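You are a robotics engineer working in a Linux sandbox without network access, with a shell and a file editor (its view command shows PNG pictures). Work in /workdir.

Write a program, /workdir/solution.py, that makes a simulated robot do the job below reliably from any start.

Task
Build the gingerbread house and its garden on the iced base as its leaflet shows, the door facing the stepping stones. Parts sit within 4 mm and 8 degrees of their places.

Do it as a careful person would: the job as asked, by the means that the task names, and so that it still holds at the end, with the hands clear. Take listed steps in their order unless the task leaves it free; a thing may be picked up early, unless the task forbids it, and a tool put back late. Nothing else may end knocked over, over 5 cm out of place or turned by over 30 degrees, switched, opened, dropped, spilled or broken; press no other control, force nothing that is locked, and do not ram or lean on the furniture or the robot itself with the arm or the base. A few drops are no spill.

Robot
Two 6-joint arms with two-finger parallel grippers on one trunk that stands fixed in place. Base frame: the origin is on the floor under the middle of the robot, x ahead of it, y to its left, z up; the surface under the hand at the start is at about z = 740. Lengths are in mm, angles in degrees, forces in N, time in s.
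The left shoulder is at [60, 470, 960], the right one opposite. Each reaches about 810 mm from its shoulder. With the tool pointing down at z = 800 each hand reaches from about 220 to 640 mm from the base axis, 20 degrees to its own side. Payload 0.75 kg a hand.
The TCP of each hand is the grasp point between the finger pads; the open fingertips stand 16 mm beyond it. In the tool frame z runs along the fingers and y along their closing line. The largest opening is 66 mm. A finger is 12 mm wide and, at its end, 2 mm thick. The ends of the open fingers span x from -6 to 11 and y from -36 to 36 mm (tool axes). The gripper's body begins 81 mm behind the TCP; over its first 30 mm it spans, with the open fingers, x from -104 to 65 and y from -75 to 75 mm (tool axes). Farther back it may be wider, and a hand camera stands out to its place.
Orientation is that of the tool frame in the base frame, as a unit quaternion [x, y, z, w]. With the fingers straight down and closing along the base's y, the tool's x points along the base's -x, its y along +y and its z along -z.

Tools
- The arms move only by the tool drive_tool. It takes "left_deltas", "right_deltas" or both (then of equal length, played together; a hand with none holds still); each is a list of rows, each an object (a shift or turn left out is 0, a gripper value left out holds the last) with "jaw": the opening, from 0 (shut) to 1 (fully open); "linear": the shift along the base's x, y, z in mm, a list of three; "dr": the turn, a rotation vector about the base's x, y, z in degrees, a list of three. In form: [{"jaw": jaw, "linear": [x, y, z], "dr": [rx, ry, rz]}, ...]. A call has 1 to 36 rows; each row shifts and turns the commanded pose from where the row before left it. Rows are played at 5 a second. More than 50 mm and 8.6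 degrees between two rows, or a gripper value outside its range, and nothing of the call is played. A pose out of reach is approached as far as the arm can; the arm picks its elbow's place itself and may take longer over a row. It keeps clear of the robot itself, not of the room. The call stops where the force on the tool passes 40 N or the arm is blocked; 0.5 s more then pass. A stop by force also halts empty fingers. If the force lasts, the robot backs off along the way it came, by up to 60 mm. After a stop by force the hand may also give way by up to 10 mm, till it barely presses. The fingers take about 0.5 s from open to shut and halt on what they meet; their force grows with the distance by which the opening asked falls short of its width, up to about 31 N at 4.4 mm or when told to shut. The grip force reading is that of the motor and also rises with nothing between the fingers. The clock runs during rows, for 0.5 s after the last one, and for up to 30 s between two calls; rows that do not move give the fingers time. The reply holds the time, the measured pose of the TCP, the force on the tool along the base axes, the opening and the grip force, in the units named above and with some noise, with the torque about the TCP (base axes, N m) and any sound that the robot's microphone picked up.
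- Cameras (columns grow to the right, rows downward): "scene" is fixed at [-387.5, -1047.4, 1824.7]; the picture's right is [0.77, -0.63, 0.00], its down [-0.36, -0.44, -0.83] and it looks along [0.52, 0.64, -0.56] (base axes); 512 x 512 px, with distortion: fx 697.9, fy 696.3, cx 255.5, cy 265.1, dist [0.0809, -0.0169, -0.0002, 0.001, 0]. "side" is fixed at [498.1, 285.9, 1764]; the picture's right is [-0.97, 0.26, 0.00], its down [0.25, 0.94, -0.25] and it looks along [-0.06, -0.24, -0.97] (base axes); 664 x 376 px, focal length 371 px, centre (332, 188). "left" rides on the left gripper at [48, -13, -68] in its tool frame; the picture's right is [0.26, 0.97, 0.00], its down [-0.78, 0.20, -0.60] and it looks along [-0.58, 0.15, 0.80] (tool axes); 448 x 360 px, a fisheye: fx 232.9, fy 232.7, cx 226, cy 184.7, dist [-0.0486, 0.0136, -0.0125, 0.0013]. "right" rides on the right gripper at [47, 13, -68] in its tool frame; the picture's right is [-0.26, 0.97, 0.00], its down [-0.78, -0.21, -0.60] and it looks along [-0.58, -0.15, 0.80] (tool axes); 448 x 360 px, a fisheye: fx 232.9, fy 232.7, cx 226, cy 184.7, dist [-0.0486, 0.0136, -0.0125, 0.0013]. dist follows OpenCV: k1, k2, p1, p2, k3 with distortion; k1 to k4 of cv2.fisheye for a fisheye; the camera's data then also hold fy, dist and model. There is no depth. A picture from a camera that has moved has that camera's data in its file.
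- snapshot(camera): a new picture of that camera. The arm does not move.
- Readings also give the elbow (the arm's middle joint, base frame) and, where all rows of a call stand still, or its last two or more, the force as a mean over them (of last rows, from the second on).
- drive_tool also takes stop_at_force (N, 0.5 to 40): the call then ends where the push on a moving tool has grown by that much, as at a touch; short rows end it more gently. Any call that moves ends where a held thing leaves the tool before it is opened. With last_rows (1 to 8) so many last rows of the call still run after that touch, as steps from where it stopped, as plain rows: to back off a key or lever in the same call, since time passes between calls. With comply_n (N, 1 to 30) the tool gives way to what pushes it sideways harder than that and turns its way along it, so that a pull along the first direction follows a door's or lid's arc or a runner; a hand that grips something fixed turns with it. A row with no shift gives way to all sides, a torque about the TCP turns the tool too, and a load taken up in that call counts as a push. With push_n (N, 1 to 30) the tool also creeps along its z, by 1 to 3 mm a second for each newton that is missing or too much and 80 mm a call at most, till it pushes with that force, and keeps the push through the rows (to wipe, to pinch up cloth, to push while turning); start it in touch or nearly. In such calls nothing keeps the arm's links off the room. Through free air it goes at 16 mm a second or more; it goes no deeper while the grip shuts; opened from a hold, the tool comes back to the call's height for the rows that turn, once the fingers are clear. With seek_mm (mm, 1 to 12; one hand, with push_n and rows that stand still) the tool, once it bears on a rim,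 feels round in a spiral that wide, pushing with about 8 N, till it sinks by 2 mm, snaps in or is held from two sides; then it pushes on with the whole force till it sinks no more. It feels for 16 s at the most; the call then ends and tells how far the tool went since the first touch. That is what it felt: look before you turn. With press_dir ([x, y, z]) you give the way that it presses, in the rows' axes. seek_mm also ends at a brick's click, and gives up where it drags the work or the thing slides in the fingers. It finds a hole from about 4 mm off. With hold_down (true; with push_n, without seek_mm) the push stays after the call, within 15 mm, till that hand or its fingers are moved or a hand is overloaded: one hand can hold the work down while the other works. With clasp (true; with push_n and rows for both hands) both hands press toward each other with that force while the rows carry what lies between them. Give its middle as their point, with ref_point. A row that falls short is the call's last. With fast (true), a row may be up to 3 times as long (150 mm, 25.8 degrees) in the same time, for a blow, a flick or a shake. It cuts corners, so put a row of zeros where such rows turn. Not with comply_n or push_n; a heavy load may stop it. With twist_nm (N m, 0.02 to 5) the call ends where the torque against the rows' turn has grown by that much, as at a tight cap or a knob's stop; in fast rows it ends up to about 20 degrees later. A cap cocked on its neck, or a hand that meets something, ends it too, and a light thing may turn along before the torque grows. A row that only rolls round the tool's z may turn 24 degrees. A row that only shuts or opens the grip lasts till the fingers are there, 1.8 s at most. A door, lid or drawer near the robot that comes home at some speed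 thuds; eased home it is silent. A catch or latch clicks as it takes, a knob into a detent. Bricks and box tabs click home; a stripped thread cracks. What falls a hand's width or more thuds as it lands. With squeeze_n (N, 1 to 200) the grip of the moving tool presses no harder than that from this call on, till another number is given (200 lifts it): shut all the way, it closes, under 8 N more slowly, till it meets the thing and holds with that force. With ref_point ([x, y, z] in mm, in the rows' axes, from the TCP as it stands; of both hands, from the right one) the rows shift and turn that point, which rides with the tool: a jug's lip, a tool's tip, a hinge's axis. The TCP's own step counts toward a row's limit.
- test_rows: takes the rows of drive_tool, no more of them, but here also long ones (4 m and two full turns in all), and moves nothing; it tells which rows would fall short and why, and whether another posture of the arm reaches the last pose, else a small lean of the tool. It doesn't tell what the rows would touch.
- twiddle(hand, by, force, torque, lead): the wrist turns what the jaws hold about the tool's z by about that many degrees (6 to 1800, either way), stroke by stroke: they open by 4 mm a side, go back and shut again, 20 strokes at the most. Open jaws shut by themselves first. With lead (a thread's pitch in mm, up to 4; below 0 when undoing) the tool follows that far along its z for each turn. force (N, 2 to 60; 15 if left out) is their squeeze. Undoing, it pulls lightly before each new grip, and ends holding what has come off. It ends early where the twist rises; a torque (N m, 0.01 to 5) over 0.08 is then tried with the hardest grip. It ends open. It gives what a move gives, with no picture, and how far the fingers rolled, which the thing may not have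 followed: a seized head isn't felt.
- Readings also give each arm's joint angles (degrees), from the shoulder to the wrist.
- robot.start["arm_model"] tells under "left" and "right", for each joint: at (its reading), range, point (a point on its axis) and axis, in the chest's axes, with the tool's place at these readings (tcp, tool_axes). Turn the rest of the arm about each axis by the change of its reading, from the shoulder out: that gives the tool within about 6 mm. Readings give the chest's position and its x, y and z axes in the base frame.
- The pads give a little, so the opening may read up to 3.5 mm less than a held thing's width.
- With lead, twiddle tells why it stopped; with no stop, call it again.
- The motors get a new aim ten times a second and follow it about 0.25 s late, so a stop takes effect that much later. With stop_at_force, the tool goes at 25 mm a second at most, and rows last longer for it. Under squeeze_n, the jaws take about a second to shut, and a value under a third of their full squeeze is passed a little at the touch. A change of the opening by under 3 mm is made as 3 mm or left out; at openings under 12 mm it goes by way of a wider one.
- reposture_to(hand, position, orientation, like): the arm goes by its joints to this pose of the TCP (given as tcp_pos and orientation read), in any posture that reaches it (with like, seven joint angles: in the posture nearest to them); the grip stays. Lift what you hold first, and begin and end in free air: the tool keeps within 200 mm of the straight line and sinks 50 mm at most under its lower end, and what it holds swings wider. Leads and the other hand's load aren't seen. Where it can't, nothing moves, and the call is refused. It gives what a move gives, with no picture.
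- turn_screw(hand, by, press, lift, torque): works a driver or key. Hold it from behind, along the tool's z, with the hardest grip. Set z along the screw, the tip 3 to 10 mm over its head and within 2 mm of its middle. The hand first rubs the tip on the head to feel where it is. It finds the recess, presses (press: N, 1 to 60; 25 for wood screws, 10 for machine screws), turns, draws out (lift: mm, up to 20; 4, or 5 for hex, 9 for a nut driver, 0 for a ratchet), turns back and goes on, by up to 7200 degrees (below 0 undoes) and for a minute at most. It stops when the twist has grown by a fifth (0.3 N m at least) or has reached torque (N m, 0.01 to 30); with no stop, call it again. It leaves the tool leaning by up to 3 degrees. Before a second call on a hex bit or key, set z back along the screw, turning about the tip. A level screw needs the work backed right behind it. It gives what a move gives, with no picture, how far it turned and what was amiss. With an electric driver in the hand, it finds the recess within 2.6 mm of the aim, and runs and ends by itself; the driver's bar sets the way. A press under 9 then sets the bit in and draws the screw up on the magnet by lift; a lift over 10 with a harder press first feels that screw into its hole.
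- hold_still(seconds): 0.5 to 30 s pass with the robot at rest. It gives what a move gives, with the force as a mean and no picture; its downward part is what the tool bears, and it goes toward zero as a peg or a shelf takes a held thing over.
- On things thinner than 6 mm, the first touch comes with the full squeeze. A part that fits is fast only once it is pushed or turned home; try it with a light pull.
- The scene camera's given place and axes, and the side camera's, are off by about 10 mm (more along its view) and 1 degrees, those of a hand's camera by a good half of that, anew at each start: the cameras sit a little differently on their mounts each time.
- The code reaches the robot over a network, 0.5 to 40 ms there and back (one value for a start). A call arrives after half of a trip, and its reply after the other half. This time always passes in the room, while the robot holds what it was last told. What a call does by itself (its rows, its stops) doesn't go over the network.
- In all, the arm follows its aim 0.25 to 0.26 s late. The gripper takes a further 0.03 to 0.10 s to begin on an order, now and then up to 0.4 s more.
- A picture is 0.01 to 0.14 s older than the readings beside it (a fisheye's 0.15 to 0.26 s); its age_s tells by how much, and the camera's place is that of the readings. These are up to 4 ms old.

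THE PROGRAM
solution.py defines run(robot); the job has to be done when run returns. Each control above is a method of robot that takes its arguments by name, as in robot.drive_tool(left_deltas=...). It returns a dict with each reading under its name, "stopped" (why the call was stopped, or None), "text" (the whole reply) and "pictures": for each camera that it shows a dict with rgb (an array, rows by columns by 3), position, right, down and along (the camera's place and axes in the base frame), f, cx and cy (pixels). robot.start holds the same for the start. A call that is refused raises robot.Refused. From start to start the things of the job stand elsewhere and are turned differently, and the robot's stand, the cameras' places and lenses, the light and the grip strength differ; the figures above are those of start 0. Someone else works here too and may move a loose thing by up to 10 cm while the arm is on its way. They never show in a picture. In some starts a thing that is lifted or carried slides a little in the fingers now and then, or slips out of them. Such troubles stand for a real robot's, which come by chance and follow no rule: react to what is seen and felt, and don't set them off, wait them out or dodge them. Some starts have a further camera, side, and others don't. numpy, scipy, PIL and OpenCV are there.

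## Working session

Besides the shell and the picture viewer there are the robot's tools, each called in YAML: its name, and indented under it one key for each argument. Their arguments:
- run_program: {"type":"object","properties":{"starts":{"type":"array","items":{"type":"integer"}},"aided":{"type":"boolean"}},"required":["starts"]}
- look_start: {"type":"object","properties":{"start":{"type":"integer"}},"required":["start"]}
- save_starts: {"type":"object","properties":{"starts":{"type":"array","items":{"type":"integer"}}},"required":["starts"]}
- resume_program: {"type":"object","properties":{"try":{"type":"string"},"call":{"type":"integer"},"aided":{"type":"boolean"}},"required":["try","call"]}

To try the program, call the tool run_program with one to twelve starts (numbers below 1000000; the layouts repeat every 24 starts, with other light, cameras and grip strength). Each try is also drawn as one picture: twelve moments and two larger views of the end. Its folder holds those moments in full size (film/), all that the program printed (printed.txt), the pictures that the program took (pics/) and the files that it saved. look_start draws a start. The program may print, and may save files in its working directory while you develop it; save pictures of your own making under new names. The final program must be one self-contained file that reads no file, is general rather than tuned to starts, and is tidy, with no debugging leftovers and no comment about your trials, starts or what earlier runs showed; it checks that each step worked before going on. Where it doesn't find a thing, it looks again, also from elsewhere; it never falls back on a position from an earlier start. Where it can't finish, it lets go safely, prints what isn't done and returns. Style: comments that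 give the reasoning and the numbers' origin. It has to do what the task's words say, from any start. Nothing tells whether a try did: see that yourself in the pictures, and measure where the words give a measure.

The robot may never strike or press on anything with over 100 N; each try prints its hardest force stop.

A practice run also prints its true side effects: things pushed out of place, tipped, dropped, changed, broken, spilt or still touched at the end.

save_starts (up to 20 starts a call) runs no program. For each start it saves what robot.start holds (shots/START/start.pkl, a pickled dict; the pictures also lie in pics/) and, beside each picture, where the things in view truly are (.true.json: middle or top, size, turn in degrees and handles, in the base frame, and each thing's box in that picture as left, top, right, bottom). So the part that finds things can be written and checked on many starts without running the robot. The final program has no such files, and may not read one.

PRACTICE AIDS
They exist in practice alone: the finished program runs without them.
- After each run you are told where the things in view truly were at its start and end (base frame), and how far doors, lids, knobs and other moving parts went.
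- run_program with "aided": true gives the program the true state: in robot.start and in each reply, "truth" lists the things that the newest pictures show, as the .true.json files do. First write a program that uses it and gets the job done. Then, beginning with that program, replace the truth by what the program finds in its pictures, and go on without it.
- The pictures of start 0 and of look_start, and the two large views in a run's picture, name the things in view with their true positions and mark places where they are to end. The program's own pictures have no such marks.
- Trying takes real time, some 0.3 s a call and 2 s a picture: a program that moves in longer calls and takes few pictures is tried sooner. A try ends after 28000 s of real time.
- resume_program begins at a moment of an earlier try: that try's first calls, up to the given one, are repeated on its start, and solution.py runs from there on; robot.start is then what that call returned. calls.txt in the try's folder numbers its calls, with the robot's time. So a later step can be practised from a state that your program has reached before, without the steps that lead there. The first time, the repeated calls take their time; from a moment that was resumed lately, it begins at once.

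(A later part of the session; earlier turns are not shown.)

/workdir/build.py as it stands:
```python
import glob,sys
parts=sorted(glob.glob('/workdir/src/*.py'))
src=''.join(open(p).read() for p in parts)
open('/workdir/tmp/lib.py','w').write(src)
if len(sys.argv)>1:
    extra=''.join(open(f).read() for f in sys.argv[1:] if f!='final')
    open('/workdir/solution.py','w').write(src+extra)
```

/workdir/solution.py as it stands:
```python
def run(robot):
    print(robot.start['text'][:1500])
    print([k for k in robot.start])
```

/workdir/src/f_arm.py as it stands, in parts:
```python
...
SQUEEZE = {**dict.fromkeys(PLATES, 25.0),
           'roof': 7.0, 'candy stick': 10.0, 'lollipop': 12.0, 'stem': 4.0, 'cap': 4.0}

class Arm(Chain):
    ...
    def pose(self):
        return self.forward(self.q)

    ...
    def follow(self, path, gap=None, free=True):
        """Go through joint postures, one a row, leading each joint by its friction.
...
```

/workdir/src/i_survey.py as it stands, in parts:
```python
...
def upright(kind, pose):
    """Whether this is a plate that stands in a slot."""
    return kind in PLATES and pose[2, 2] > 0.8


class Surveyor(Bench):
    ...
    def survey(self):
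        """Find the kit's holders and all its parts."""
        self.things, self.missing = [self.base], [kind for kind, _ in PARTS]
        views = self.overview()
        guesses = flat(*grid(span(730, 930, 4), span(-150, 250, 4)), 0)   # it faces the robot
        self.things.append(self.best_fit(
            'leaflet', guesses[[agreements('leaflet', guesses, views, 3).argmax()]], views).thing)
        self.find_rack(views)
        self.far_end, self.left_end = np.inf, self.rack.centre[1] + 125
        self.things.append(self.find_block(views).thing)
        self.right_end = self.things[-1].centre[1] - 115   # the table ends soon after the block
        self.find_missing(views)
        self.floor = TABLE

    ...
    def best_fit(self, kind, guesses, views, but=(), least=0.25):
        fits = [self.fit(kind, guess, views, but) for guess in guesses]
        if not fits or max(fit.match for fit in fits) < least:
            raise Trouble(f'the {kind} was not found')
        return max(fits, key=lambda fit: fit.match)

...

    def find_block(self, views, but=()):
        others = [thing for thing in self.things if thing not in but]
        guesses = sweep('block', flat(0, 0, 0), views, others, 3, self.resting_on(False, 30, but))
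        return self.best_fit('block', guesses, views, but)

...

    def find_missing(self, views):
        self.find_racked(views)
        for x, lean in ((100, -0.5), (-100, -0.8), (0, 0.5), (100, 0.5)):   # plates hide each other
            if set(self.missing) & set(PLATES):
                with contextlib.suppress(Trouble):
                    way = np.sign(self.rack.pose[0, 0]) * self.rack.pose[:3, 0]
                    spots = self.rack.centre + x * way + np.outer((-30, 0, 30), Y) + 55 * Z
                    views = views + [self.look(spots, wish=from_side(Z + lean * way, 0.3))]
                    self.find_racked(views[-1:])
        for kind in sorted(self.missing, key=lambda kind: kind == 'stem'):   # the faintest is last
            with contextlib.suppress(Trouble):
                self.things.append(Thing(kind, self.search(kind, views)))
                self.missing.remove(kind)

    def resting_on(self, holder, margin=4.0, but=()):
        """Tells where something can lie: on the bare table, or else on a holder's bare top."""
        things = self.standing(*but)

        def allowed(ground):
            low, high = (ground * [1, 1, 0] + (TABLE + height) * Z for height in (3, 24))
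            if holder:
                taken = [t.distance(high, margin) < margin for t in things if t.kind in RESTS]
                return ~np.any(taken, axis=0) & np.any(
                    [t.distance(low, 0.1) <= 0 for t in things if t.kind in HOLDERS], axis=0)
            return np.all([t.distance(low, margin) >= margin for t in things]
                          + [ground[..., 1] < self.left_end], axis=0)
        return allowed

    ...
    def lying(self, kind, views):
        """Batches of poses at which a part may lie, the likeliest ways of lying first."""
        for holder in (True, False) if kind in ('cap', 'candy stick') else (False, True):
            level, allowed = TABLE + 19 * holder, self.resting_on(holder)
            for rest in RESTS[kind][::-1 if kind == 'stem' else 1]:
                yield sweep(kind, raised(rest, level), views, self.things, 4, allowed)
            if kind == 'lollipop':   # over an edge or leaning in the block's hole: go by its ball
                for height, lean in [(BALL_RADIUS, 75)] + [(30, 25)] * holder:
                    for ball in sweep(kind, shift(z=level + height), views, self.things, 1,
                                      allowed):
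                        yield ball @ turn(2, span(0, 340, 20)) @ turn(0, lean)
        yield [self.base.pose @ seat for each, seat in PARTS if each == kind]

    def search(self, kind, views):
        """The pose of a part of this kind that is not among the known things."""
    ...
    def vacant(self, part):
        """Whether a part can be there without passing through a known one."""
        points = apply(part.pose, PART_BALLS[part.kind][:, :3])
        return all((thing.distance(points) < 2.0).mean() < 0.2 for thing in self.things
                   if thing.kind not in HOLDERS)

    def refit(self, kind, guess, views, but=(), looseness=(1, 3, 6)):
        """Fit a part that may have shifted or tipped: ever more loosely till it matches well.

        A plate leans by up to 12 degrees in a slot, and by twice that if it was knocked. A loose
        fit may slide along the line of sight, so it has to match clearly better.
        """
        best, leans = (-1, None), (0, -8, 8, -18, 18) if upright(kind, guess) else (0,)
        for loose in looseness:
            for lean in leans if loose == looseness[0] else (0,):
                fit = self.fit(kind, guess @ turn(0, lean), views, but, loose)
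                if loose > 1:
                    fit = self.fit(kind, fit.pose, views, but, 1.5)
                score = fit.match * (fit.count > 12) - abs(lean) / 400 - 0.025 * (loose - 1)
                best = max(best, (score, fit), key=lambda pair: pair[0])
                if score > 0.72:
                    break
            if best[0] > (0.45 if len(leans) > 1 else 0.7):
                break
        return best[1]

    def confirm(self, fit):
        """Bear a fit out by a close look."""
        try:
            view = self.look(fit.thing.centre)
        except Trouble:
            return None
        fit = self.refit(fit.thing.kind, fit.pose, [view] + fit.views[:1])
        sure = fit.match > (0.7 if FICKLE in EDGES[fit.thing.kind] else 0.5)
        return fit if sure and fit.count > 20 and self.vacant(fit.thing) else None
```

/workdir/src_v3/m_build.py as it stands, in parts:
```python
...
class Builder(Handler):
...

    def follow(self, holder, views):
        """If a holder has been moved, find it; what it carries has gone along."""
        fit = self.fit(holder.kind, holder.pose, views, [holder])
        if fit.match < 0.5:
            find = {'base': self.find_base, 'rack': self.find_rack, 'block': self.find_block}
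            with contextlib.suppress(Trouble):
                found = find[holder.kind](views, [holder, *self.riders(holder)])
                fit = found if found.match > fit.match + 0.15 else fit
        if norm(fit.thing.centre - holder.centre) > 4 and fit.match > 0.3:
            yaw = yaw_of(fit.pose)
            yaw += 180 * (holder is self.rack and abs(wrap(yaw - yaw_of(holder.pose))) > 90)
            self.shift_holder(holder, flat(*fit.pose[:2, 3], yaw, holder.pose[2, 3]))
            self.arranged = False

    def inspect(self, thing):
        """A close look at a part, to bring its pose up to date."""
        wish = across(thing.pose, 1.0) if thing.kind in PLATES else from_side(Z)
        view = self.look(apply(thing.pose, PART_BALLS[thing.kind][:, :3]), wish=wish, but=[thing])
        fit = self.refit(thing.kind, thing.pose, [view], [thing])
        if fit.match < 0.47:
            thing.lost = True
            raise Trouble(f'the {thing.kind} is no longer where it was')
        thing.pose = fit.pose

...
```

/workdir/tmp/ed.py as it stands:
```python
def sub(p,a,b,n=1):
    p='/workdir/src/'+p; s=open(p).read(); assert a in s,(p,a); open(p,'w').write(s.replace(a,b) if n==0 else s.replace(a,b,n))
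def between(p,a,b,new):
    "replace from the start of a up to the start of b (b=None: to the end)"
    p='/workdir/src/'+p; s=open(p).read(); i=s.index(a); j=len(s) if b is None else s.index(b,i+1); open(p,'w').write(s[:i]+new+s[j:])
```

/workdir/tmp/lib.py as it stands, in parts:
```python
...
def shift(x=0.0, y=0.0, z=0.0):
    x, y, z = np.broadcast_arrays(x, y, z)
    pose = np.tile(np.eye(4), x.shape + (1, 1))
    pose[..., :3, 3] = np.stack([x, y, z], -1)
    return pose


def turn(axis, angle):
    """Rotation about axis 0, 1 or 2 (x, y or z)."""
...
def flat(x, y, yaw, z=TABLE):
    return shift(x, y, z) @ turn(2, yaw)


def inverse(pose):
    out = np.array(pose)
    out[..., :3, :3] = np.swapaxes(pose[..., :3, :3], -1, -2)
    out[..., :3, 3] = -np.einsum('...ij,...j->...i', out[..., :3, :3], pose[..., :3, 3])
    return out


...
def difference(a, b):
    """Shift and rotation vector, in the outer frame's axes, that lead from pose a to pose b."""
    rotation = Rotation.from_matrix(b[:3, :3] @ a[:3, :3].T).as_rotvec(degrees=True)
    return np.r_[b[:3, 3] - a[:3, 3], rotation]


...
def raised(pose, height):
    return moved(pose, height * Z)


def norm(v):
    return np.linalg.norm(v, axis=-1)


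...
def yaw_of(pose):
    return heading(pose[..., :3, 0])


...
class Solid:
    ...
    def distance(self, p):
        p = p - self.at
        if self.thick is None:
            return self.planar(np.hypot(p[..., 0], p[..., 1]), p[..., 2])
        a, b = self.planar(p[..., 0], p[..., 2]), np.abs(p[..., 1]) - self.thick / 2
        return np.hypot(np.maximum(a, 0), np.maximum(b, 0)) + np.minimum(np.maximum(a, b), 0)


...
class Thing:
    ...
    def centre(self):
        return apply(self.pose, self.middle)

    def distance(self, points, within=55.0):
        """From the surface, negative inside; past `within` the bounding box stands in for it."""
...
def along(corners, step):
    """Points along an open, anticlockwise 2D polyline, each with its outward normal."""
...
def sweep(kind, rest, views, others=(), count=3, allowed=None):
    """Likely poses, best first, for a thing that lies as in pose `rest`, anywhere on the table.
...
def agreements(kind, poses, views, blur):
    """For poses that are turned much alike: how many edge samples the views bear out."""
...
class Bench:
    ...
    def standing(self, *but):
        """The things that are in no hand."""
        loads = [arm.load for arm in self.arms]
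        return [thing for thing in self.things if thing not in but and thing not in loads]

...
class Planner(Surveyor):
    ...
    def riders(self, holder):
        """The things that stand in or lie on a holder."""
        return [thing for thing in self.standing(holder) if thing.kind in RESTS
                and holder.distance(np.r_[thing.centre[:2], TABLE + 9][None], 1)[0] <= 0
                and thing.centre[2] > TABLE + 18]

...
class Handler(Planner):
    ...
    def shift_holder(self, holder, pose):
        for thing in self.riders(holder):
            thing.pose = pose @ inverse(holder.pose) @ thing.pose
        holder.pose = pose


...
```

```bash
cd /workdir; cat src/e_vision.py
```

```text
# ---------------------------------------------------------------------------------------------
# Pictures
# ---------------------------------------------------------------------------------------------

# A colour is a list of limits (a, b, l, c): each asks that a ln(R/G) + b ln(G/B) + l ln(G/level)
# + c be positive, and is met in full at 0.5. `level` is the green of the table in that picture.
COLOURS = {
    'white': [(0, -1.3, 1.3, 0.2)],
    'sugar': [(-3, -3, 1, 1.0)],
    'wood': [(-3, -3, 0.6, 1.7), (0, 6, 0, -0.6), (5, 0, 0, 0.3), (0, 0, 1.5, 1.5)],
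    'ginger': [(9, -5, 0, -1.1), (7, 0, 0, -1.8), (-2, 2, 0, 1.0)],
    'green': [(-4, 1, 0, -0.7)],
    'cocoa': [(7, -4.5, -1, -0.75), (0, 0, -2, -0.3), (6, 0, 0, -0.5)],
    'orange': [(4, 2.5, 1.2, -2.9), (-2, 3, 0, 0.3)],
    'red': [(3, -3, 0, -0.75)],
    'cream': [(-5, -2, 0.3, 1.25), (0, 10, 0, -0.35), (8, 0, 0, 0.8), (0, 0, 2, 1.6)],
}
FICKLE = 'cream'   # it takes on the tint of what is near: grey by the fingers, tan by the table


class View:
    """One picture of a hand camera, with the camera's pose (x right, y down, z along)."""
    FIELD = 57.0   # degrees off the axis at which the fisheye's round picture ends

    def __init__(self, picture, pose, hands):
        self.rgb, self.pose, self.hands = np.float32(picture['rgb']), pose, hands
        self.focal = np.array([picture['f'], picture['fy']])
        self.middle = np.array([picture['cx'], picture['cy']])
        self.lens = [*picture['dist'][3::-1], 1.0]
        self.balance = np.ones(3, np.float32)
        self.maps = {}

    @property
    def eye(self):
        return self.pose[:3, 3]

    def project(self, points):
        local = (points - self.eye) @ self.pose[:3, :3]
        sideways = norm(local[..., :2]) + 1e-9
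        angle = np.minimum(np.arctan2(sideways, local[..., 2]), 1.3)
        scale = angle * np.polyval(self.lens, angle ** 2) / sideways
        return local[..., :2] * scale[..., None] * self.focal + self.middle

    def frames(self, points):
        """Which points fall within the picture, a few pixels from its border."""
        pixels = self.project(points)
        return ((angle_between(points - self.eye, self.pose[:3, 2]) < self.FIELD)
                & (pixels > 4).all(-1) & (pixels < np.array(self.rgb.shape[1::-1]) - 5).all(-1))

    def shows(self, points, things=()):
        return self.frames(points) & in_sight(self.eye, points, self.hands, things)

    def tints(self):
        """ln(R/G), ln(G/B) and ln(G/level) for each pixel; the 6 keeps dark grain quiet."""
        logs = np.log(cv2.GaussianBlur(self.rgb, (0, 0), 0.6) * self.balance + 6)
        red, green, blue = np.moveaxis(logs, -1, 0)
        wooden = (green - blue > 0.25) & (red - green > 0.15) & (red - green < 0.5)
        level = np.percentile(green[wooden], 60) if wooden.mean() > 0.01 else np.log(110)
        return np.dstack([red - green, green - blue, green - level])

    def likeness(self, colour):
        """How much each pixel looks like that colour, from 0 to 1."""
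        if 'tints' not in self.maps:
            self.maps['tints'] = self.tints()
        if colour not in self.maps:
            limits = np.float32(COLOURS[colour])
            worst = (self.maps['tints'] @ limits[:, :3].T + limits[:, 3]).min(-1)
            self.maps[colour] = np.clip(worst + 0.5, 0, 1)
        return self.maps[colour]

    def slope(self, colour, blur):
        """The gradient of the blurred likeness, scaled to 1 across a clean edge.

        For the FICKLE colour any change counts: this gives its gradient's xx, 2 xy and yy.
        """
        image = np.log(self.rgb + 20) if colour == FICKLE else self.likeness(colour)
        smooth = cv2.GaussianBlur(image, (0, 0), blur)
        x, y = (cv2.Sobel(smooth, -1, k, 1 - k, ksize=1, scale=1.25 * np.hypot(blur, 1))
                for k in (1, 0))
        if colour != FICKLE:
            return cv2.merge([x, y])
        products = cv2.merge([(x * x).sum(-1), 2 * (x * y).sum(-1), (y * y).sum(-1)])
        size = np.sqrt(products[..., :1] + products[..., 2:]) + 1e-6
        return products / size / (size + 0.4)


def in_sight(eye, points, balls, things):
    """Which points the eye sees past the balls (the arms) and the things."""
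    reach = norm(eye - points)
    way = (eye - points) / reach[:, None]
    centres = balls[:, :3] - eye
    depth = np.clip(-way @ centres.T, 0, reach[:, None])
    miss = (centres ** 2).sum(1) + depth * (depth + 2 * way @ centres.T)
    free = (miss > (balls[:, 3] + 1) ** 2).all(1)
    steps = np.r_[span(1.5, 30, 1.5), span(34, 150, 4)]   # finer than the thinnest plate
    for thing in things:
        nearest = np.clip(((thing.centre - points) * way).sum(1), 0, reach)[:, None] * way + points
        rays = np.flatnonzero(free & (norm(nearest - thing.centre) < norm(thing.size)))
        if len(rays):
            marched = points[rays, None] + way[rays, None] * steps[:, None]
            free[rays] = (thing.distance(marched, 0.5) > -0.3).all(1)
    return free


def sample(image, pixels):
    pixels = np.float32(pixels)
    return cv2.remap(image, pixels[..., 0], pixels[..., 1], cv2.INTER_LINEAR,
                     borderMode=cv2.BORDER_REPLICATE)


def showing(edges, eye):
    """The edge samples that face an eye: their points, the ways out across them, their courses."""
    points, first, second, bevel = np.split(edges, (3, 6, 9), axis=1)
    sight = unit(eye - points)
    a, b = (first * sight).sum(1, keepdims=True), (second * sight).sum(1, keepdims=True)
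    out = unit(np.sign(a) * (a * second - b * first))
    keep = np.where(bevel == PAINTED, a > 0.3, a * b < 0)[:, 0]
    cut = np.minimum(*((normal * out).sum(1, keepdims=True) for normal in (first, second)))
    points = points - np.maximum(bevel, 0) * cut * out
    return points[keep], out[keep], unit(np.cross(out, sight))[keep]


class Trace:
    """Where one colour's edges of a thing should lie in one view, and how they move with it."""

    def __init__(self, view, colour, thing, pivot, others):
        self.view, self.colour = view, colour
        eye = apply(inverse(thing.pose), view.eye)
        points, out, course = showing(EDGES[thing.kind][colour], eye)
        points = apply(thing.pose, points)
        out, course = out @ thing.pose[:3, :3].T, course @ thing.pose[:3, :3].T
        seen = view.shows(points + 0.8 * out, [thing, *others])
        points, out, course = points[seen], out[seen], course[seen]
        self.points, self.pixels = points, view.project(points)
        self.course = unit(view.project(points + 0.1 * course) - self.pixels)
        self.out = self.course[:, ::-1] * [1, -1]
        self.out *= np.sign(((view.project(points + 0.1 * out) - self.pixels) * self.out).sum(1)
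                            )[:, None]
        axes = pivot[:3, :3].T[:, None]
        levers = np.radians(np.cross(axes, points - pivot[:3, 3]))
        moves = np.concatenate([axes + 0 * points, levers])
        self.motion = (view.project(points + 0.1 * moves) - self.pixels) / 0.1   # (6, n, 2)

    def agreement(self, steps, slope):
        """For each small step of the thing, the colour's summed fall across the edges."""
        pixels = self.pixels + np.tensordot(steps, self.motion, 1)
        x, y = np.float32(self.out.T)
        weights = np.c_[x * x, x * y, y * y] if self.colour == FICKLE else -np.c_[x, y]
        return (sample(slope, pixels) * weights).sum((1, 2))

    def offsets(self, reach):
        """Pixels outward to the likeliest edge on each sample's normal, and how sure each is."""
        ticks = span(-reach - 2, reach + 2, 0.5)
        line = self.pixels[:, None] + ticks[:, None] * self.out[:, None]
        rgb = sum(sample(self.view.rgb, line + k * self.course[:, None]) for k in (-1, 0, 1)) / 3
        like = sample(self.view.likeness(self.colour), line)
        contrast = norm(rgb[:, 3:] - rgb[:, :-3])   # over 1.5 px, about the lens's blur
        contrast = (contrast[:, 1:] + contrast[:, :-1])[:, 2:-2] / 2
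        inner, outer = like[:, :-8] / 2 + like[:, 1:-7] / 2, like[:, 8:] / 2 + like[:, 7:-1] / 2
        # The colour should end here; a mere change of shade within it counts for less.
        fitting = np.clip(0.25 * inner + 1.5 * (inner - outer), 0.6 * (self.colour == FICKLE), 1)
        best = np.clip((np.sqrt(contrast) * fitting).argmax(1), 1, contrast.shape[1] - 2)
        rows = np.arange(len(best))
        for _ in range(2):   # the colours choose the edge, the contrast's peak places it
            best = np.clip(best - 1 + np.argmax([contrast[rows, best + k] for k in (-1, 0, 1)], 0),
                           1, contrast.shape[1] - 2)
        before, peak, after = (contrast[rows, best + k] for k in (-1, 0, 1))
        fraction = 0.5 * (before - after) / np.minimum(before - 2 * peak + after, -1e-6)
        sure = fitting[rows, best] * np.clip(peak / 20 - 0.25, 0, 1) * (np.abs(fraction) <= 0.5)
        return ticks[4:-4][best] + 0.5 * np.clip(fraction, -0.5, 0.5), sure


class Fit:
    """A thing's pose, fitted to pictures from a guess.

    `spread` tells how far off the guess may be, as six deviations along and about the axes of
    `pivot`. The result has `pose`, `count` (edge samples in sight), `match` (the share of them
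    that lie on a fitting edge) and `information` (what the pictures tell of the six values).
    """

    def __init__(self, kind, guess, views, spread, others=(), pivot=None):
        self.thing, self.guess, self.views, self.others = Thing(kind, guess), guess, views, others
        self.pivot = guess if pivot is None else pivot
        self.spread, self.step = np.array(spread, float), np.zeros(6)
        self.count, self.match, self.information = 0, 0.0, np.zeros((6, 6))
        self.search()
        for reach in (3.0, 2.0, 1.5):
            self.refine(reach)
        self.thing.pose = self.pose

    @property
    def pose(self):
        return self.pivot @ nudge(self.step) @ inverse(self.pivot) @ self.guess

    @property
    def doubt(self):
        return np.sqrt(np.diag(np.linalg.inv(self.information + np.diag(self.spread ** -2))))

    def traces(self):
        self.thing.pose = self.pose
        pivot = self.pivot @ shift(*self.step[:3])
        traces = [Trace(view, colour, self.thing, pivot, self.others)
                  for view in self.views for colour in EDGES[self.thing.kind]]
        return [trace for trace in traces if len(trace.pixels)]

    def search(self):
        """Try many steps, then ever closer ones around the best, on ever sharper pictures."""
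        random = np.random.default_rng(0)
        for blur, shares in ((3.0, (1.0, 0.45, 0.25)), (1.2, (0.2, 0.1, 0.05))):
            traces, best = self.traces(), np.zeros((1, 6))
            count = sum(len(trace.pixels) for trace in traces)
            if not count:
                return
            slopes = [trace.view.slope(trace.colour, blur) for trace in traces]
            for share in shares:
                size = 1200 if share == 1 else 300
                steps = np.vstack([best, best[random.integers(len(best), size=size)]
                                   + random.normal(size=(size, 6)) * self.spread * share])
                score = sum(t.agreement(steps, slope) for t, slope in zip(traces, slopes)) / count
                score -= 0.003 * (((self.step + steps) / self.spread) ** 2).sum(1)
                best = steps[np.argsort(-score)[:12]]
            self.step = self.step + best[0]

    def refine(self, reach):
        traces = self.traces()
        self.count, self.match = sum(len(trace.pixels) for trace in traces), 0.0
        if self.count < 8:
            return
        offsets, sure = np.hstack([trace.offsets(reach) for trace in traces])
        rates = np.hstack([(trace.motion * trace.out).sum(-1) for trace in traces]).T
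        prior, change = np.diag(self.spread ** -2), np.zeros(6)
        for _ in range(6):
            # Errors of neighbouring samples go together, so each counts as if good to 0.6 px.
            weights = sure / (1 + ((offsets - rates @ change) / (0.35 * reach)) ** 2) / 0.6 ** 2
            self.information = rates.T @ (rates * weights[:, None])
            change = np.linalg.solve(self.information + prior,
                                     rates.T @ (weights * offsets) - prior @ self.step)
        self.step = self.step + change
        self.match = np.mean(np.minimum(2 * sure, 1) * (np.abs(offsets - rates @ change) < 1.0))


def mosaic(views, colours, ground, others=()):
    """The likeness to each colour at a level grid of points, from the views that show it best."""
    coarse = ground[::4, ::4]
    total, maps = 1e-12, np.zeros((len(colours), *ground.shape[:2]), np.float32)
    for view in views:
        # Near and steep views show the most, and smear upright things the least.
        weight = ((view.eye[2] - coarse[..., 2]) * 250 / norm(coarse - view.eye) ** 2) ** 8
        weight *= view.shows(coarse.reshape(-1, 3), others).reshape(weight.shape)
        weight, pixels = (cv2.warpAffine(np.float32(a), np.eye(2, 3) * 4, ground.shape[1::-1],
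                                         borderMode=cv2.BORDER_REPLICATE)
                          for a in (weight, view.project(coarse)))
        total = total + weight
        maps += weight * [sample(view.likeness(colour), pixels) for colour in colours]
    return maps / total


def sweep(kind, rest, views, others=(), count=3, allowed=None):
    """Likely poses, best first, for a thing that lies as in pose `rest`, anywhere on the table.

    The views are laid onto the level of its edges and matched with those edges at every yaw.
    `allowed` tells for a grid of points where the thing's middle may be.
    """
    thing = Thing(kind, rest)
    size, rest = norm(thing.size), moved(rest, thing.centre * [-1, -1, 0])
    cell = 3.0 if size > 90 else 2.0 if size > 60 else 1.6
    marks, is_round = {}, SOLIDS[kind][0].thick is None and abs(rest[2, 2]) > 0.99
    for colour, edges in EDGES[kind].items():
        if is_round:   # of its rims only the widest stands out from above
            edges = edges[norm(edges[:, :2]) > 0.8 * thing.size[0]]
        points, out, _ = showing(edges, apply(inverse(rest), rest[:3, 3] + [30, 20, 3000]))
        if len(points):
            marks[colour] = apply(rest, points), out @ rest[:3, :3].T
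    level = np.median(np.vstack([points for points, _ in marks.values()])[:, 2])
    ground = np.stack(np.broadcast_arrays(span(150, 850, cell), span(-560, 540, cell)[:, None],
                                          level), -1)
    maps = [cv2.GaussianBlur(image, (0, 0), 0.8) for image in mosaic(views, marks, ground, others)]
    half = int(size / cell) + 6
    best, best_yaw = np.zeros(ground.shape[:2], np.float32), np.zeros(ground.shape[:2])
    for yaw in [0] if is_round else np.linspace(0, 360, int(2.6 * size / cell), endpoint=False):
        score = 0.0
        for image, (points, out) in zip(maps, marks.values()):
            stencil = np.zeros((2 * half + 1,) * 2, np.float32)
            for cells, weight in ((-1, 1.0), (1, -0.5), (3, -0.5)):
                spots = np.int32(np.round(apply(turn(2, yaw), points / cell + cells * out))) + half
                np.add.at(stencil, (spots[:, 1], spots[:, 0]), weight / len(spots) / len(marks))
            score = score + cv2.filter2D(image, -1, stencil)
        best_yaw[score > best], best = yaw, np.maximum(best, score)
    if allowed:
        best *= allowed(ground)
    poses = []
    while len(poses) < count and best.max() > 0.04:
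        row, column = np.unravel_index(best.argmax(), best.shape)
        poses.append(flat(*ground[row, column, :2], best_yaw[row, column], 0) @ rest)
        cv2.circle(best, (int(column), int(row)), int(min(size / 2, 30) / cell) + 2, 0, -1)
    return poses


def agreements(kind, poses, views, blur):
    """For poses that are turned much alike: how many edge samples the views bear out."""
    scores, middle = np.zeros(len(poses)), poses[len(poses) // 2]
    for view in views:
        for colour, edges in EDGES[kind].items():
            points, out, _ = showing(edges, apply(inverse(middle), view.eye))
            spots = apply(poses, points)
            seen = view.frames(spots)
            if seen.any():
                pixels = view.project(spots)
                out = unit(view.project(apply(poses, points + 0.1 * out)) - pixels)
                scores -= (seen * (sample(view.slope(colour, blur), pixels) * out).sum(-1)).sum(1)
    return scores
```

```bash
cd /workdir; cat tmp/dbg.py tmp/e16.py tmp/s1.py; cat tmp/nt.sh tmp/zm.py; ls; ls tries 2>/dev/null | tail -15
```

```text
# ---- development only ----
import pickle, time, traceback, os
np.set_printoptions(precision=2,suppress=True,linewidth=170)
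NOTE=open('note.txt','w'); T0=time.time(); VIEWS=[]; MOVES=[]; NOW={'t':0,'calls':0,'wait':0}
def say(*a): print('[%4.0f %4.0f %3d]'%(time.time()-T0,NOW['t'],len(VIEWS)),*a,file=NOTE,flush=True)
class Spy:
    def __init__(s,r): s.r=r; s.start=r.start; s.Refused=r.Refused
    def __getattr__(s,n):
        def f(**kw):
            t=time.time(); r=getattr(s.r,n)(**kw); NOW['wait']+=time.time()-t; NOW['calls']+=1; NOW['t']=r.get('t',NOW['t']); NOW['last']=r
            if r.get('stopped'): say('STOP',r['stopped'])
            return r
        return f
def wrap_method(cls,name):
    def deco(g):
        f=getattr(cls,name); setattr(cls,name,lambda s,*a,**k:g(f,s,*a,**k))
    return deco
@wrap_method(Bench,'snap')
def _(f,s,arm):
    v=f(s,arm); v.index=len(VIEWS); r=NOW['last']; p=r['pictures'][arm.name]
    VIEWS.append(dict(pic={**p,'rgb':cv2.imencode('.png',p['rgb'])[1]},pose=v.pose,hands=v.hands,balance=v.balance,arm=arm.name,reading=arm.reading,zero=arm.zero,mount=arm.mount,truth=r.get('truth'),
        things=[(t.kind,t.pose.copy(),t.seat is not None,any(a.load is t for a in s.arms)) for t in s.things],call=NOW['calls'],t=NOW['t']))
    return v
@wrap_method(Arm,'follow')
def _(f,s,path,*a,**k):
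    q0=s.q; f(s,path,*a,**k); MOVES.append((s.name,q0,path[-1],s.q,s.trim.copy(),np.diff(np.vstack([q0,path]),axis=0)[-1],len(path)))
def finish():
    pickle.dump(dict(views=VIEWS,moves=MOVES),open('log.pkl','wb')); say('end; waited %.0f cpu %.0f calls %d'%(NOW['wait'],time.process_time(),NOW['calls']))
def trace(cls,name,show=lambda s,a,r:''):
    @wrap_method(cls,name)
    def _(f,s,*a,**k):
        try: r=f(s,*a,**k)
        except Trouble as e:
            if not hasattr(e,'told'): e.told=1; say(name,'TROUBLE',e,[(x.name,x.lineno) for x in traceback.extract_tb(e.__traceback__) if x.name not in('_','<lambda>')])
            raise
        t=show(s,a,r)
        if t is not None: say(name,t)
        return r
def tinfo(t): return '%s %s'%(t.kind,t.centre.round())
trace(Handler,'pick',lambda s,a,r:'%s %s %s tilt %.0f gap %.1f slack %.0f'%(r,tinfo(a[0]),a[1].name,angle_between(a[1].pose[:3,2],-Z),a[1].gap,a[1].slack(a[1].pose)))
trace(Handler,'hand_over',lambda s,a,r:'%s'%s.other(a[0]).pose[:3,3].round()); trace(Handler,'put_down',lambda s,a,r:a[1][:3,3].round()); trace(Handler,'drag',lambda s,a,r:'%s %s'%(tinfo(a[0]),a[1]))
trace(Builder,'find_holder',lambda s,a,r:'%s %.0f'%(tinfo(a[0]),yaw_of(a[0].pose)))
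LASTFIT=[]
@wrap_method(Fit,'__init__')
def _(f,s,*a,**k): f(s,*a,**k); LASTFIT.append(s); del LASTFIT[:-12]
def finfo(f): return 'm%.2f n%d %s'%(f.match,f.count,f.step.round(1))
@wrap_method(Handler,'gauge')
def _(f,s,arm,views):
    LASTFIT.clear(); r=f(s,arm,views); b=max(LASTFIT,key=lambda x:x.match-.03*LASTFIT.index(x))
    say('  gauge v%d'%len(views),'try%d'%LASTFIT.index(b),finfo(b),('AT %s'%difference(np.eye(4),inverse(s.base.pose@LOW[0])@arm.load.pose).round(1)) if LOW else ''); return r
trace(Handler,'sight_base',lambda s,a,r:None if min(f.match for f in LASTFIT[-1-len(a[0]):])>.7 and max(norm(f.step[:3]) for f in LASTFIT[-1-len(a[0]):])<2 else ' | '.join('m%.2f n%d %s'%(f.match,f.count,f.step[:3].round(1)) for f in LASTFIT[-1-len(a[0]):]))
trace(Builder,'inspect',lambda s,a,r:tinfo(a[0])+finfo(LASTFIT[-1]))
trace(Builder,'verify',lambda s,a,r:'SEATED '+tinfo(a[0])+finfo(LASTFIT[-1]))
trace(Builder,'follow',lambda s,a,r:tinfo(a[0])+finfo(LASTFIT[-1]))
trace(Builder,'take_stock',lambda s,a,r:'missing %s'%s.missing)
trace(Builder,'prepare',lambda s,a,r:'missing %s %s'%(s.missing,[tinfo(t) for t in s.things if t.kind not in PLATES]))
trace(Builder,'step',lambda s,a,r:None)
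@wrap_method(Handler,'close_on')
def _(f,s,arm,thing,grasp,width):
    say('  pregrasp',finfo(LASTFIT[-1]))
    try: f(s,arm,thing,grasp,width)
    finally: say('  closed %.1f/%.0f force %.1f'%(arm.gap,width,NOW['last'][arm.name+'_grip_force']),difference(np.eye(4),inverse(thing.pose@grasp)@arm.pose).round(1))
LOW=[]
@wrap_method(Handler,'lower')
def _(f,s,arm,seat,*a):
    LOW.append(seat); say('lower',arm.load.kind,arm.name,'tilt %.0f slack %.0f'%(angle_between(arm.pose[:3,2],-Z),arm.slack(arm.pose))); B[:]=[s]
    try: return f(s,arm,seat,*a)
    finally: LOW.clear()
B=[]
@wrap_method(Arm,'glide')
def _(f,s,goal,*a,**k):
    f(s,goal,*a,**k)
    if LOW:
        P=inverse(B[0].base.pose@LOW[0]); say('    aim',(P@goal@s.hold)[:3,3].round(1),'err',difference(P@goal@s.hold,P@s.load.pose).round(1))
@wrap_method(Surveyor,'confirm')
def _(f,s,fit):
    r=f(s,fit); say('confirm',fit.thing.kind,fit.thing.centre.round(),round(fit.match,2),r and round(r.match,2)); return r
SKIP=[]; LIMIT=[1e9]
@wrap_method(Builder,'todo')
def _(f,s): return [p for p in f(s) if p[0] not in SKIP]
@wrap_method(Builder,'step')
def _(f,s):
    if NOW['t']>LIMIT[0]: raise KeyError('time')
    pickle.dump(dict(views=VIEWS,moves=MOVES),open('log.pkl','wb'))
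    return f(s)
def layout(robot):
    b=[t for t in robot.start['truth'] if 'base' in t['name']][0]['centre']
    return min(BASES,key=lambda k:norm(np.array(BASES[k])-b[:2]))
HOUSE=['wall','window gable','door gable','roof','candy stick']; GARDEN=[k for k in RESTS if k not in HOUSE]
def run(robot):
    setup(robot); b=Builder(Spy(robot))
    try: b.work(); say('TODO',[k for k,_ in b.todo()])
    except Exception: say(traceback.format_exc()); b.snap(b.arms[0])
    finish()
BASES={0: (505, 56), 1: (556, 67), 2: (472, 41), 3: (449, 77), 4: (506, 42), 5: (544, 73), 6: (509, 30), 7: (552, -20), 8: (552, -70), 9: (447, -7), 10: (509, -70), 11: (556, -12), 12: (566, 28), 13: (527, -49), 14: (538, 37), 15: (531, -86), 16: (632, -109), 17: (537, 42), 18: (535, -165), 19: (536, -48), 20: (538, -41), 21: (538, 41), 22: (539, 89), 23: (563, -21)}
def setup(robot):
    LIMIT[0]=3000
    SKIP[:]=[]
#!/bin/bash
# nt.sh RUN_startK from to : condensed note
grep -v '\]     aim' /workdir/runs/$1/note.txt | awk -v a=${2:-0} -v b=${3:-9999} '{l=$0; sub(/^\[ */,"",l); split(l,f,/[ \]]+/); if(f[3]>=a&&f[3]<=b) print}' | sed -E 's/^\[ *[0-9]+ +([0-9]+) +([0-9]+)\]/\1 v\2/; s/ +/ /g; s/\[ /[/g; s/ \]/]/g; s/\.( |\])/\1/g' | cut -c1-${W:-170}
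"zm.py RUN zoom radius x,y,z(base frame)|held|kind views.. : raw and overlaid close-ups"
from sv import *
V,L=load(sys.argv[1]); k=float(sys.argv[2]); r=int(sys.argv[3]); what=sys.argv[4]; top=[];bot=[]
for i in map(int,sys.argv[5:]):
    v=V[i]; T=[(Thing(a,p),h) for a,p,_,h in v.d['things']]
    if what=='held': P=([t.centre for t,h in T if h] or [apply(v.pose@inverse(v.d['mount']),[0,0,45])])[0]
    elif ',' in what: P=apply([t.pose for t,h in T if t.kind=='base'][0],[float(a) for a in what.split(',')])
    else: P=min([t.centre for t,h in T if t.kind.replace(' ','_')==what],key=lambda c:angle_between(c-v.eye,v.pose[:3,2]))
    im=cv2.resize(bgr(v),None,fx=k,fy=k,interpolation=cv2.INTER_CUBIC)
    top.append(label(crop(v,im,P,k,r),'%d %s'%(i,v.d['arm']))); bot.append(crop(v,overlay(v,k),P,k,r))
n=max(1,1400//(2*r)); ims=[]
for j in range(0,len(top),n):
    a,b=top[j:j+n],bot[j:j+n]; pad=[top[0]*0]*(min(n,len(top))-len(a)); ims+=a+pad+b+pad
sheet(ims,min(n,len(top)))
build.py
note.txt
pics
runs
shots
solution.py
src
src_v2
src_v3
start0
tmp
```

```bash
cd /workdir; python3 build.py; tmp/nt.sh 025_start7 250 262 | head -50; cd tmp; python3 zm.py 025_start7 6 170 43,-47,42 256 257 258 259
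```

```text
1272 v250 verify SEATED lollipop [410 -56 776]m0.78 n96 [-3.4 3 0.1 2.8 -4 -0.6]
1276 v251 inspect cap [470 -356 770]m0.89 n28 [-0.4 0.1 0.7 -0.1 -0.1 -0.2]
1284 v252 pregrasp m0.61 n28 [0.4 -1.3 0.5 0 -0 0]
1296 v252 closed 27.4/28 force 3.4 [-0.9 0.3 -0.4 -0 -0.3 -0]
1299 v253 gauge v1 try0 m0.76 n21 [1.9 0.3 -1.9 -1.4 0.1 -0.1] 
1299 v253 pick True cap [471 -356 796] right tilt 9 gap 27.4 slack 41
1314 v254 gauge v1 try0 m0.67 n21 [0.1 -0.3 0.4 -1.3 -2.1 -0.5] 
1322 v256 sight_base m0.72 n149 [0.2 -0.1 0.2] | m0.84 n77 [0 0 0.1] | m0.60 n73 [-0.1 -0.4 0.3]
1322 v256 gauge v2 try0 m0.77 n41 [-0.2 -0.5 1.2 -1.5 -1.8 -1.1] 
1322 v256 lower cap right tilt 12 slack 23
1330 v258 sight_base m0.76 n130 [-0.2 0.1 0] | m0.91 n66 [0 0 -0.1] | m0.60 n64 [-0.2 -0.2 0.1]
1330 v258 gauge v2 try0 m0.73 n41 [0.6 -0.3 -0.1 -0.6 -3.5 -0.1] AT [0.5 0 3.8 -3.2 -1.5 0.1]
1334 v260 sight_base m0.75 n130 [-0 -0 0] | m0.90 n68 [0 -0 -0.2] | m0.58 n61 [-0 -0.3 0.1]
1334 v260 gauge v2 try2 m0.71 n42 [1.3 -0.2 -0.6 -0.8 -6.9 -0.5] AT [-1.2 2.1 3.5 -1.5 -0.7 0.8]
1336 v260 lower cap right tilt 18 slack 26
1343 v262 sight_base m0.73 n136 [0 -0.1 0] | m0.87 n74 [-0 -0 -0.2] | m0.63 n61 [0.3 -0.4 0.2]
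1343 v262 gauge v2 try0 m0.58 n43 [0.4 -0.1 -0.2 -0.6 -1.9 0.2] AT [0.6 0.4 4.2 -1.6 -1.1 -0.4]
```

View /workdir/tmp/a.png

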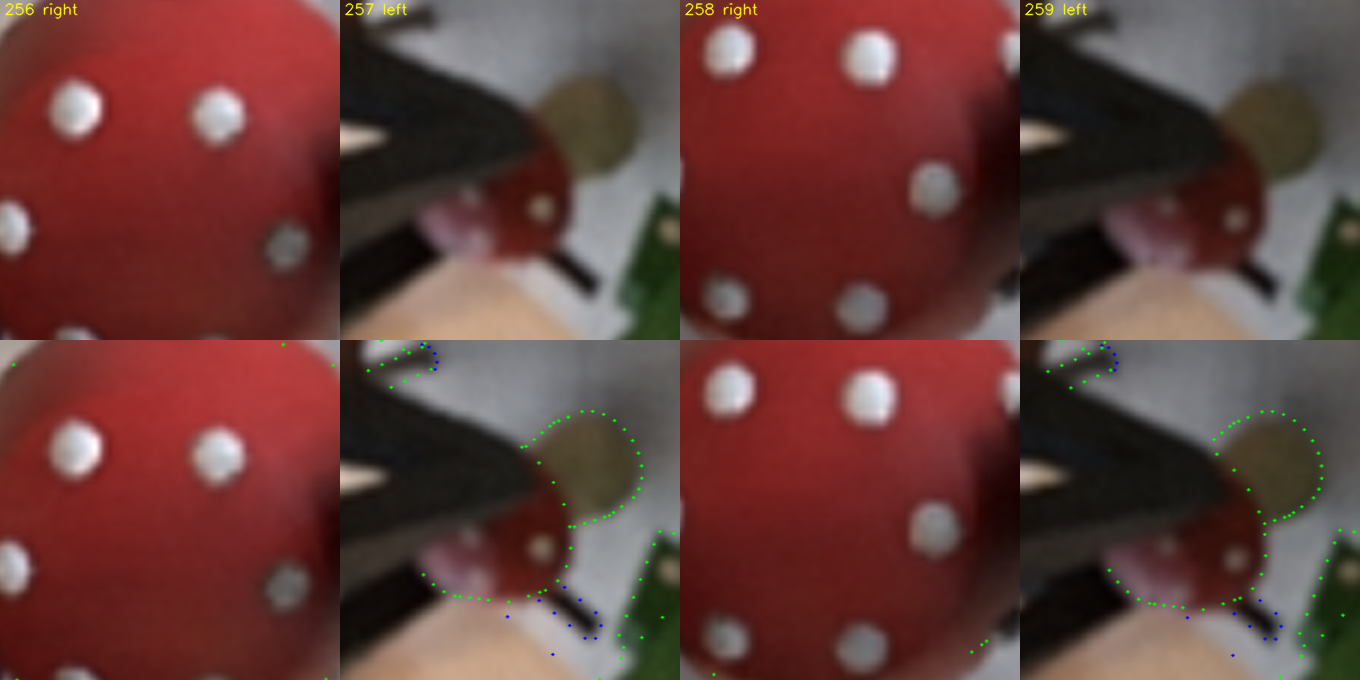

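```bash
cd /workdir; ls tmp/*.png | head -80; ls runs | awk -F_ '{print $1}' | sort -u | tr '\n' ' '
```

```text
tmp/a.png
tmp/all0.png
tmp/all1.png
tmp/b.png
tmp/s0_left.png
tmp/s0_right.png
tmp/s0_scene.png
tmp/s0_side.png
```

```bash
cd /workdir; cat tmp/ed.py; cat src/b_kin.py | sed -n 25,72p; cat > tmp/p1.py <<'EOF'
import sys; sys.path.insert(0,'/workdir/tmp')
from ed import *
S='/workdir/src/'
between(S+'m_build.py','    def follow(self, holder, views):','    def inspect(self, thing):','''    def follow(self, holder, views):
        """If a holder has been moved, find it; what it carries has gone along."""
        fit, group = self.fit(holder.kind, holder.pose, views, [holder]), [holder, *self.riders(holder)]

        def backing(fit):
            carry = fit.pose[None] @ inverse(holder.pose)
            return sum(agreements(thing.kind, carry @ thing.pose, views, 2)[0] for thing in group)

        if fit.match < 0.5:
            guesses = sweep(holder.kind, flat(0, 0, 0), views,
                            [thing for thing in self.things if thing not in group],
                            allowed=lambda ground: norm(ground - holder.centre) < 130)
            guesses = [guess @ turn(2, 180 * (guess[:3, 0] @ holder.pose[:3, 0] < 0)) @ shift(x)
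                       for guess in guesses for x in ((-41, 0, 41) if holder is self.rack else (0,))]
            fits = [self.fit(holder.kind, guess, views, group) for guess in guesses]
            fit = max([fit] + [each for each in fits if each.match > 0.5], key=backing)
        if norm(fit.thing.centre - holder.centre) > 4 and fit.match > 0.3:
            self.shift_holder(holder, flat(*fit.pose[:2, 3], yaw_of(fit.pose), holder.pose[2, 3]))
            self.arranged = False

''')
between(S+'i_survey.py','    def find_block(self, views, but=()):','    def find_missing(self, views):','')
sub(S+'i_survey.py','''        self.things.append(self.find_block(views).thing)
''','''        guesses = sweep('block', flat(0, 0, 0), views, self.things, 3, self.resting_on(False, 30))
        self.things.append(self.best_fit('block', guesses, views).thing)
''')
sub(S+'i_survey.py','def resting_on(self, holder, margin=4.0, but=()):','def resting_on(self, holder, margin=4.0):')
sub(S+'i_survey.py','things = self.standing(*but)\n\n        def allowed','things = self.standing()\n\n        def allowed')
sub(S+'i_survey.py','''        yield [self.base.pose @ seat for each, seat in PARTS if each == kind]
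''','''        yield [self.base.pose @ seat for each, seat in PARTS if each == kind]
        yield sweep(kind, raised(RESTS[kind][0], TABLE + 19), views, self.things, 4)
''')
sub(S+'i_survey.py','''        return all((thing.distance(points) < 2.0).mean() < 0.2 for thing in self.things
                   if thing.kind not in HOLDERS)
''','''        return all(thing.distance(part.centre[None])[0] > 0 if thing.kind in HOLDERS
                   else (thing.distance(points) < 2.0).mean() < 0.2 for thing in self.things)
''')
between(S+'i_survey.py','    def refit(self, kind','    def confirm(self, fit):','''    def refit(self, kind, guess, views, but=(), looseness=(1, 3, 6)):
        """Fit a part that may have shifted or tipped: ever more loosely till it matches well.

        A plate slides along its slot, and leans in it by up to 12 degrees, or by twice that if it
        was knocked. A loose fit may slide along the line of sight, so it has to match clearly better.
        """
        best, steps = (-1, None), [shift()]
        if upright(kind, guess):
            steps += [*turn(0, [-8, 8, -18, 18]), *shift([-10, 10, -20, 20])]
        for loose in looseness:
            for step in steps if loose == looseness[0] else steps[:1]:
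                fit = self.fit(kind, guess @ step, views, but, loose)
                if loose > 1:
                    fit = self.fit(kind, fit.pose, views, but, 1.5)
                score = fit.match * (fit.count > 12) - 0.025 * (loose - 1)
                score -= norm(difference(shift(), step)) / 400
                best = max(best, (score, fit), key=lambda pair: pair[0])
                if score > 0.72:
                    break
            if best[0] > (0.45 if len(steps) > 1 else 0.7):
                break
        return best[1]

''')
sub(S+'m_build.py','if fit.match < 0.47:','if fit.match < (0.4 if upright(thing.kind, thing.pose) else 0.47):')
sub(S+'f_arm.py',"'candy stick': 10.0, 'lollipop': 12.0","'candy stick': 6.0, 'lollipop': 6.0")
EOF
python3 tmp/p1.py; grep -n "candy" src/*.py
```

```text
def sub(p,a,b,n=1):
    p='/workdir/src/'+p; s=open(p).read(); assert a in s,(p,a); open(p,'w').write(s.replace(a,b) if n==0 else s.replace(a,b,n))
def between(p,a,b,new):
    "replace from the start of a up to the start of b (b=None: to the end)"
    p='/workdir/src/'+p; s=open(p).read(); i=s.index(a); j=len(s) if b is None else s.index(b,i+1); open(p,'w').write(s[:i]+new+s[j:])
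        frames = [shift(*self.shoulder) @ turn(2, self.sign * q[0])]
        for step in (turn(1, q[1]), shift(*UPPER_ARM) @ turn(1, q[2]),
                     shift(z=FOREARM) @ turn(2, self.sign * q[3]), turn(1, q[4]),
                     turn(2, self.sign * q[5]), shift(z=HAND)):
            frames.append(frames[-1] @ step)
        return frames

    def forward(self, q):
        return self.links(q)[-1]

    def jacobian(self, q, point=None):
        """Shift (mm) of a point on the tool and turn (degrees), per degree of each joint."""
        frames = self.links(q)
        point = frames[-1][:3, 3] if point is None else point
        axes = np.array([f[:3, k] * (self.sign if k == 2 else 1.0)
                         for f, k in zip(frames, (2, 1, 1, 2, 1, 2))])
        levers = point - np.array([f[:3, 3] for f in frames[:6]])
        return np.vstack([np.radians(np.cross(axes, levers)).T, axes.T])

    def solve(self, pose):
        """Joint angles (elbow up) for tool poses; beyond reach the elbow comes out straight."""
        wrist = pose[..., :3, 3] - HAND * pose[..., :3, 2] - self.shoulder
        upper, far = norm(UPPER_ARM), norm(wrist)
        crank = np.degrees(np.arctan2(UPPER_ARM[0], UPPER_ARM[2]))

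        def corner(a, b, opposite):
            cosine = (a * a + b * b - opposite * opposite) / (2 * a * b)
            return np.degrees(np.arccos(np.clip(cosine, -1, 1)))

        waist = heading(wrist)
        shoulder = angle_between(wrist, Z) - corner(upper, far, FOREARM) - crank
        elbow = 180.0 - corner(upper, FOREARM, far) + crank
        rest = inverse(turn(2, waist) @ turn(1, shoulder + elbow)) @ pose
        return np.stack([self.sign * waist, shoulder, elbow, self.sign * heading(rest[..., :3, 2]),
                         angle_between(rest[..., :3, 2], Z),
                         self.sign * np.degrees(np.arctan2(rest[..., 2, 1], -rest[..., 2, 0]))], -1)

    def lifted(self, pose, height):
        """A pose that much higher, and drawn in toward the shoulder as far as reach demands."""
        inward = unit((self.shoulder - pose[:3, 3]) * [1, 1, 0])
        tries = np.array([moved(pose, height * Z + d * inward) for d in (0, 15, 30, 60, 100)])
        q = self.solve(tries[np.argmax(self.slack(tries) > 0)])
        return self.forward(np.clip(q, JOINT_LOW, JOINT_HIGH))

    def slack(self, pose):
        """Degrees left to the nearest joint limit; below 0 the pose is out of reach."""
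        q = self.solve(pose)
        return np.minimum(q - JOINT_LOW - [0, 0, 6, 0, 0, 0], JOINT_HIGH - q).min(-1)
src/c_shapes.py:45:# (a lollipop's in its ball, the candy stick's halfway along).
src/c_shapes.py:63:    'candy stick': [Solid([(4.5, -55), (4.5, 55)])],
src/c_shapes.py:96:    [('candy stick', shift(-35, 28, BASE_TOP + 96.5) @ turn(0, 90))],
src/c_shapes.py:108:RESTS.update({'roof': [shift()], 'candy stick': [shift(z=4.5) @ turn(0, 90)],
src/d_edges.py:134:EDGES['candy stick'] = {'red': np.vstack([   # bands of 10 mm, red and white by turns
src/d_edges.py:145:    'red': np.vstack([placed(shift(27.5, 0, 24.5) @ turn(0, 90), EDGES['candy stick']['red']),
src/f_arm.py:10:           'roof': 7.0, 'candy stick': 10.0, 'lollipop': 12.0, 'stem': 4.0, 'cap': 4.0}
src/i_survey.py:209:        for holder in (True, False) if kind in ('cap', 'candy stick') else (False, True):
src/j_grasps.py:11:                 'candy stick': np.vstack([SPINS, SPINS @ turn(0, 180)])})
src/j_grasps.py:81:    'candy stick': (9.0, [0, -22], [1, 2.5, 4], span(40, 140, 10)),
src/k_plan.py:12:# the stem's pin. A roof and the candy stick are just laid on.
src/k_plan.py:16:              'cap': [8], 'roof': [], 'candy stick': []})
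src/l_handle.py:77:        if kind in ('candy stick', 'stem') or kind in PLATES and arm.width < 8:
src/m_build.py:9:         'roof': ('candy stick',), 'footed tree': ('pointed tree',), 'stem': ('cap',)}
src/m_build.py:16:    as far as the hole lets it lean, and the candy stick sinks some 2 mm from where it is let go.
src/m_build.py:21:    return off < (4.5 if thing.kind in ('lollipop', 'candy stick') else 3.5) and angle < 8Traceback (most recent call last):
  File "/workdir/tmp/p1.py", line 4, in <module>
    between(S+'m_build.py','    def follow(self, holder, views):','    def inspect(self, thing):','''    def follow(self, holder, views):
    ~~~~~~~^^^^^^^^^^^^^^^^^^^^^^^^^^^^^^^^^^^^^^^^^^^^^^^^^^^^^^^^^^^^^^^^^^^^^^^^^^^^^^^^^^^^^^^^^^^^^^^^^^^^^^^^^^^^^^^^^^^^^^^^^^^^^^
            """If a holder has been moved, find it; what it carries has gone along."""
            ^^^^^^^^^^^^^^^^^^^^^^^^^^^^^^^^^^^^^^^^^^^^^^^^^^^^^^^^^^^^^^^^^^^^^^^^^^
    ...<17 lines>...
    
    
    ''')
    ^^^^
  File "/workdir/tmp/ed.py", line 5, in between
    p='/workdir/src/'+p; s=open(p).read(); i=s.index(a); j=len(s) if b is None else s.index(b,i+1); open(p,'w').write(s[:i]+new+s[j:])
                           ~~~~^^^
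FileNotFoundError: [Errno 2] No such file or directory: '/workdir/src//workdir/src/m_build.py'
```

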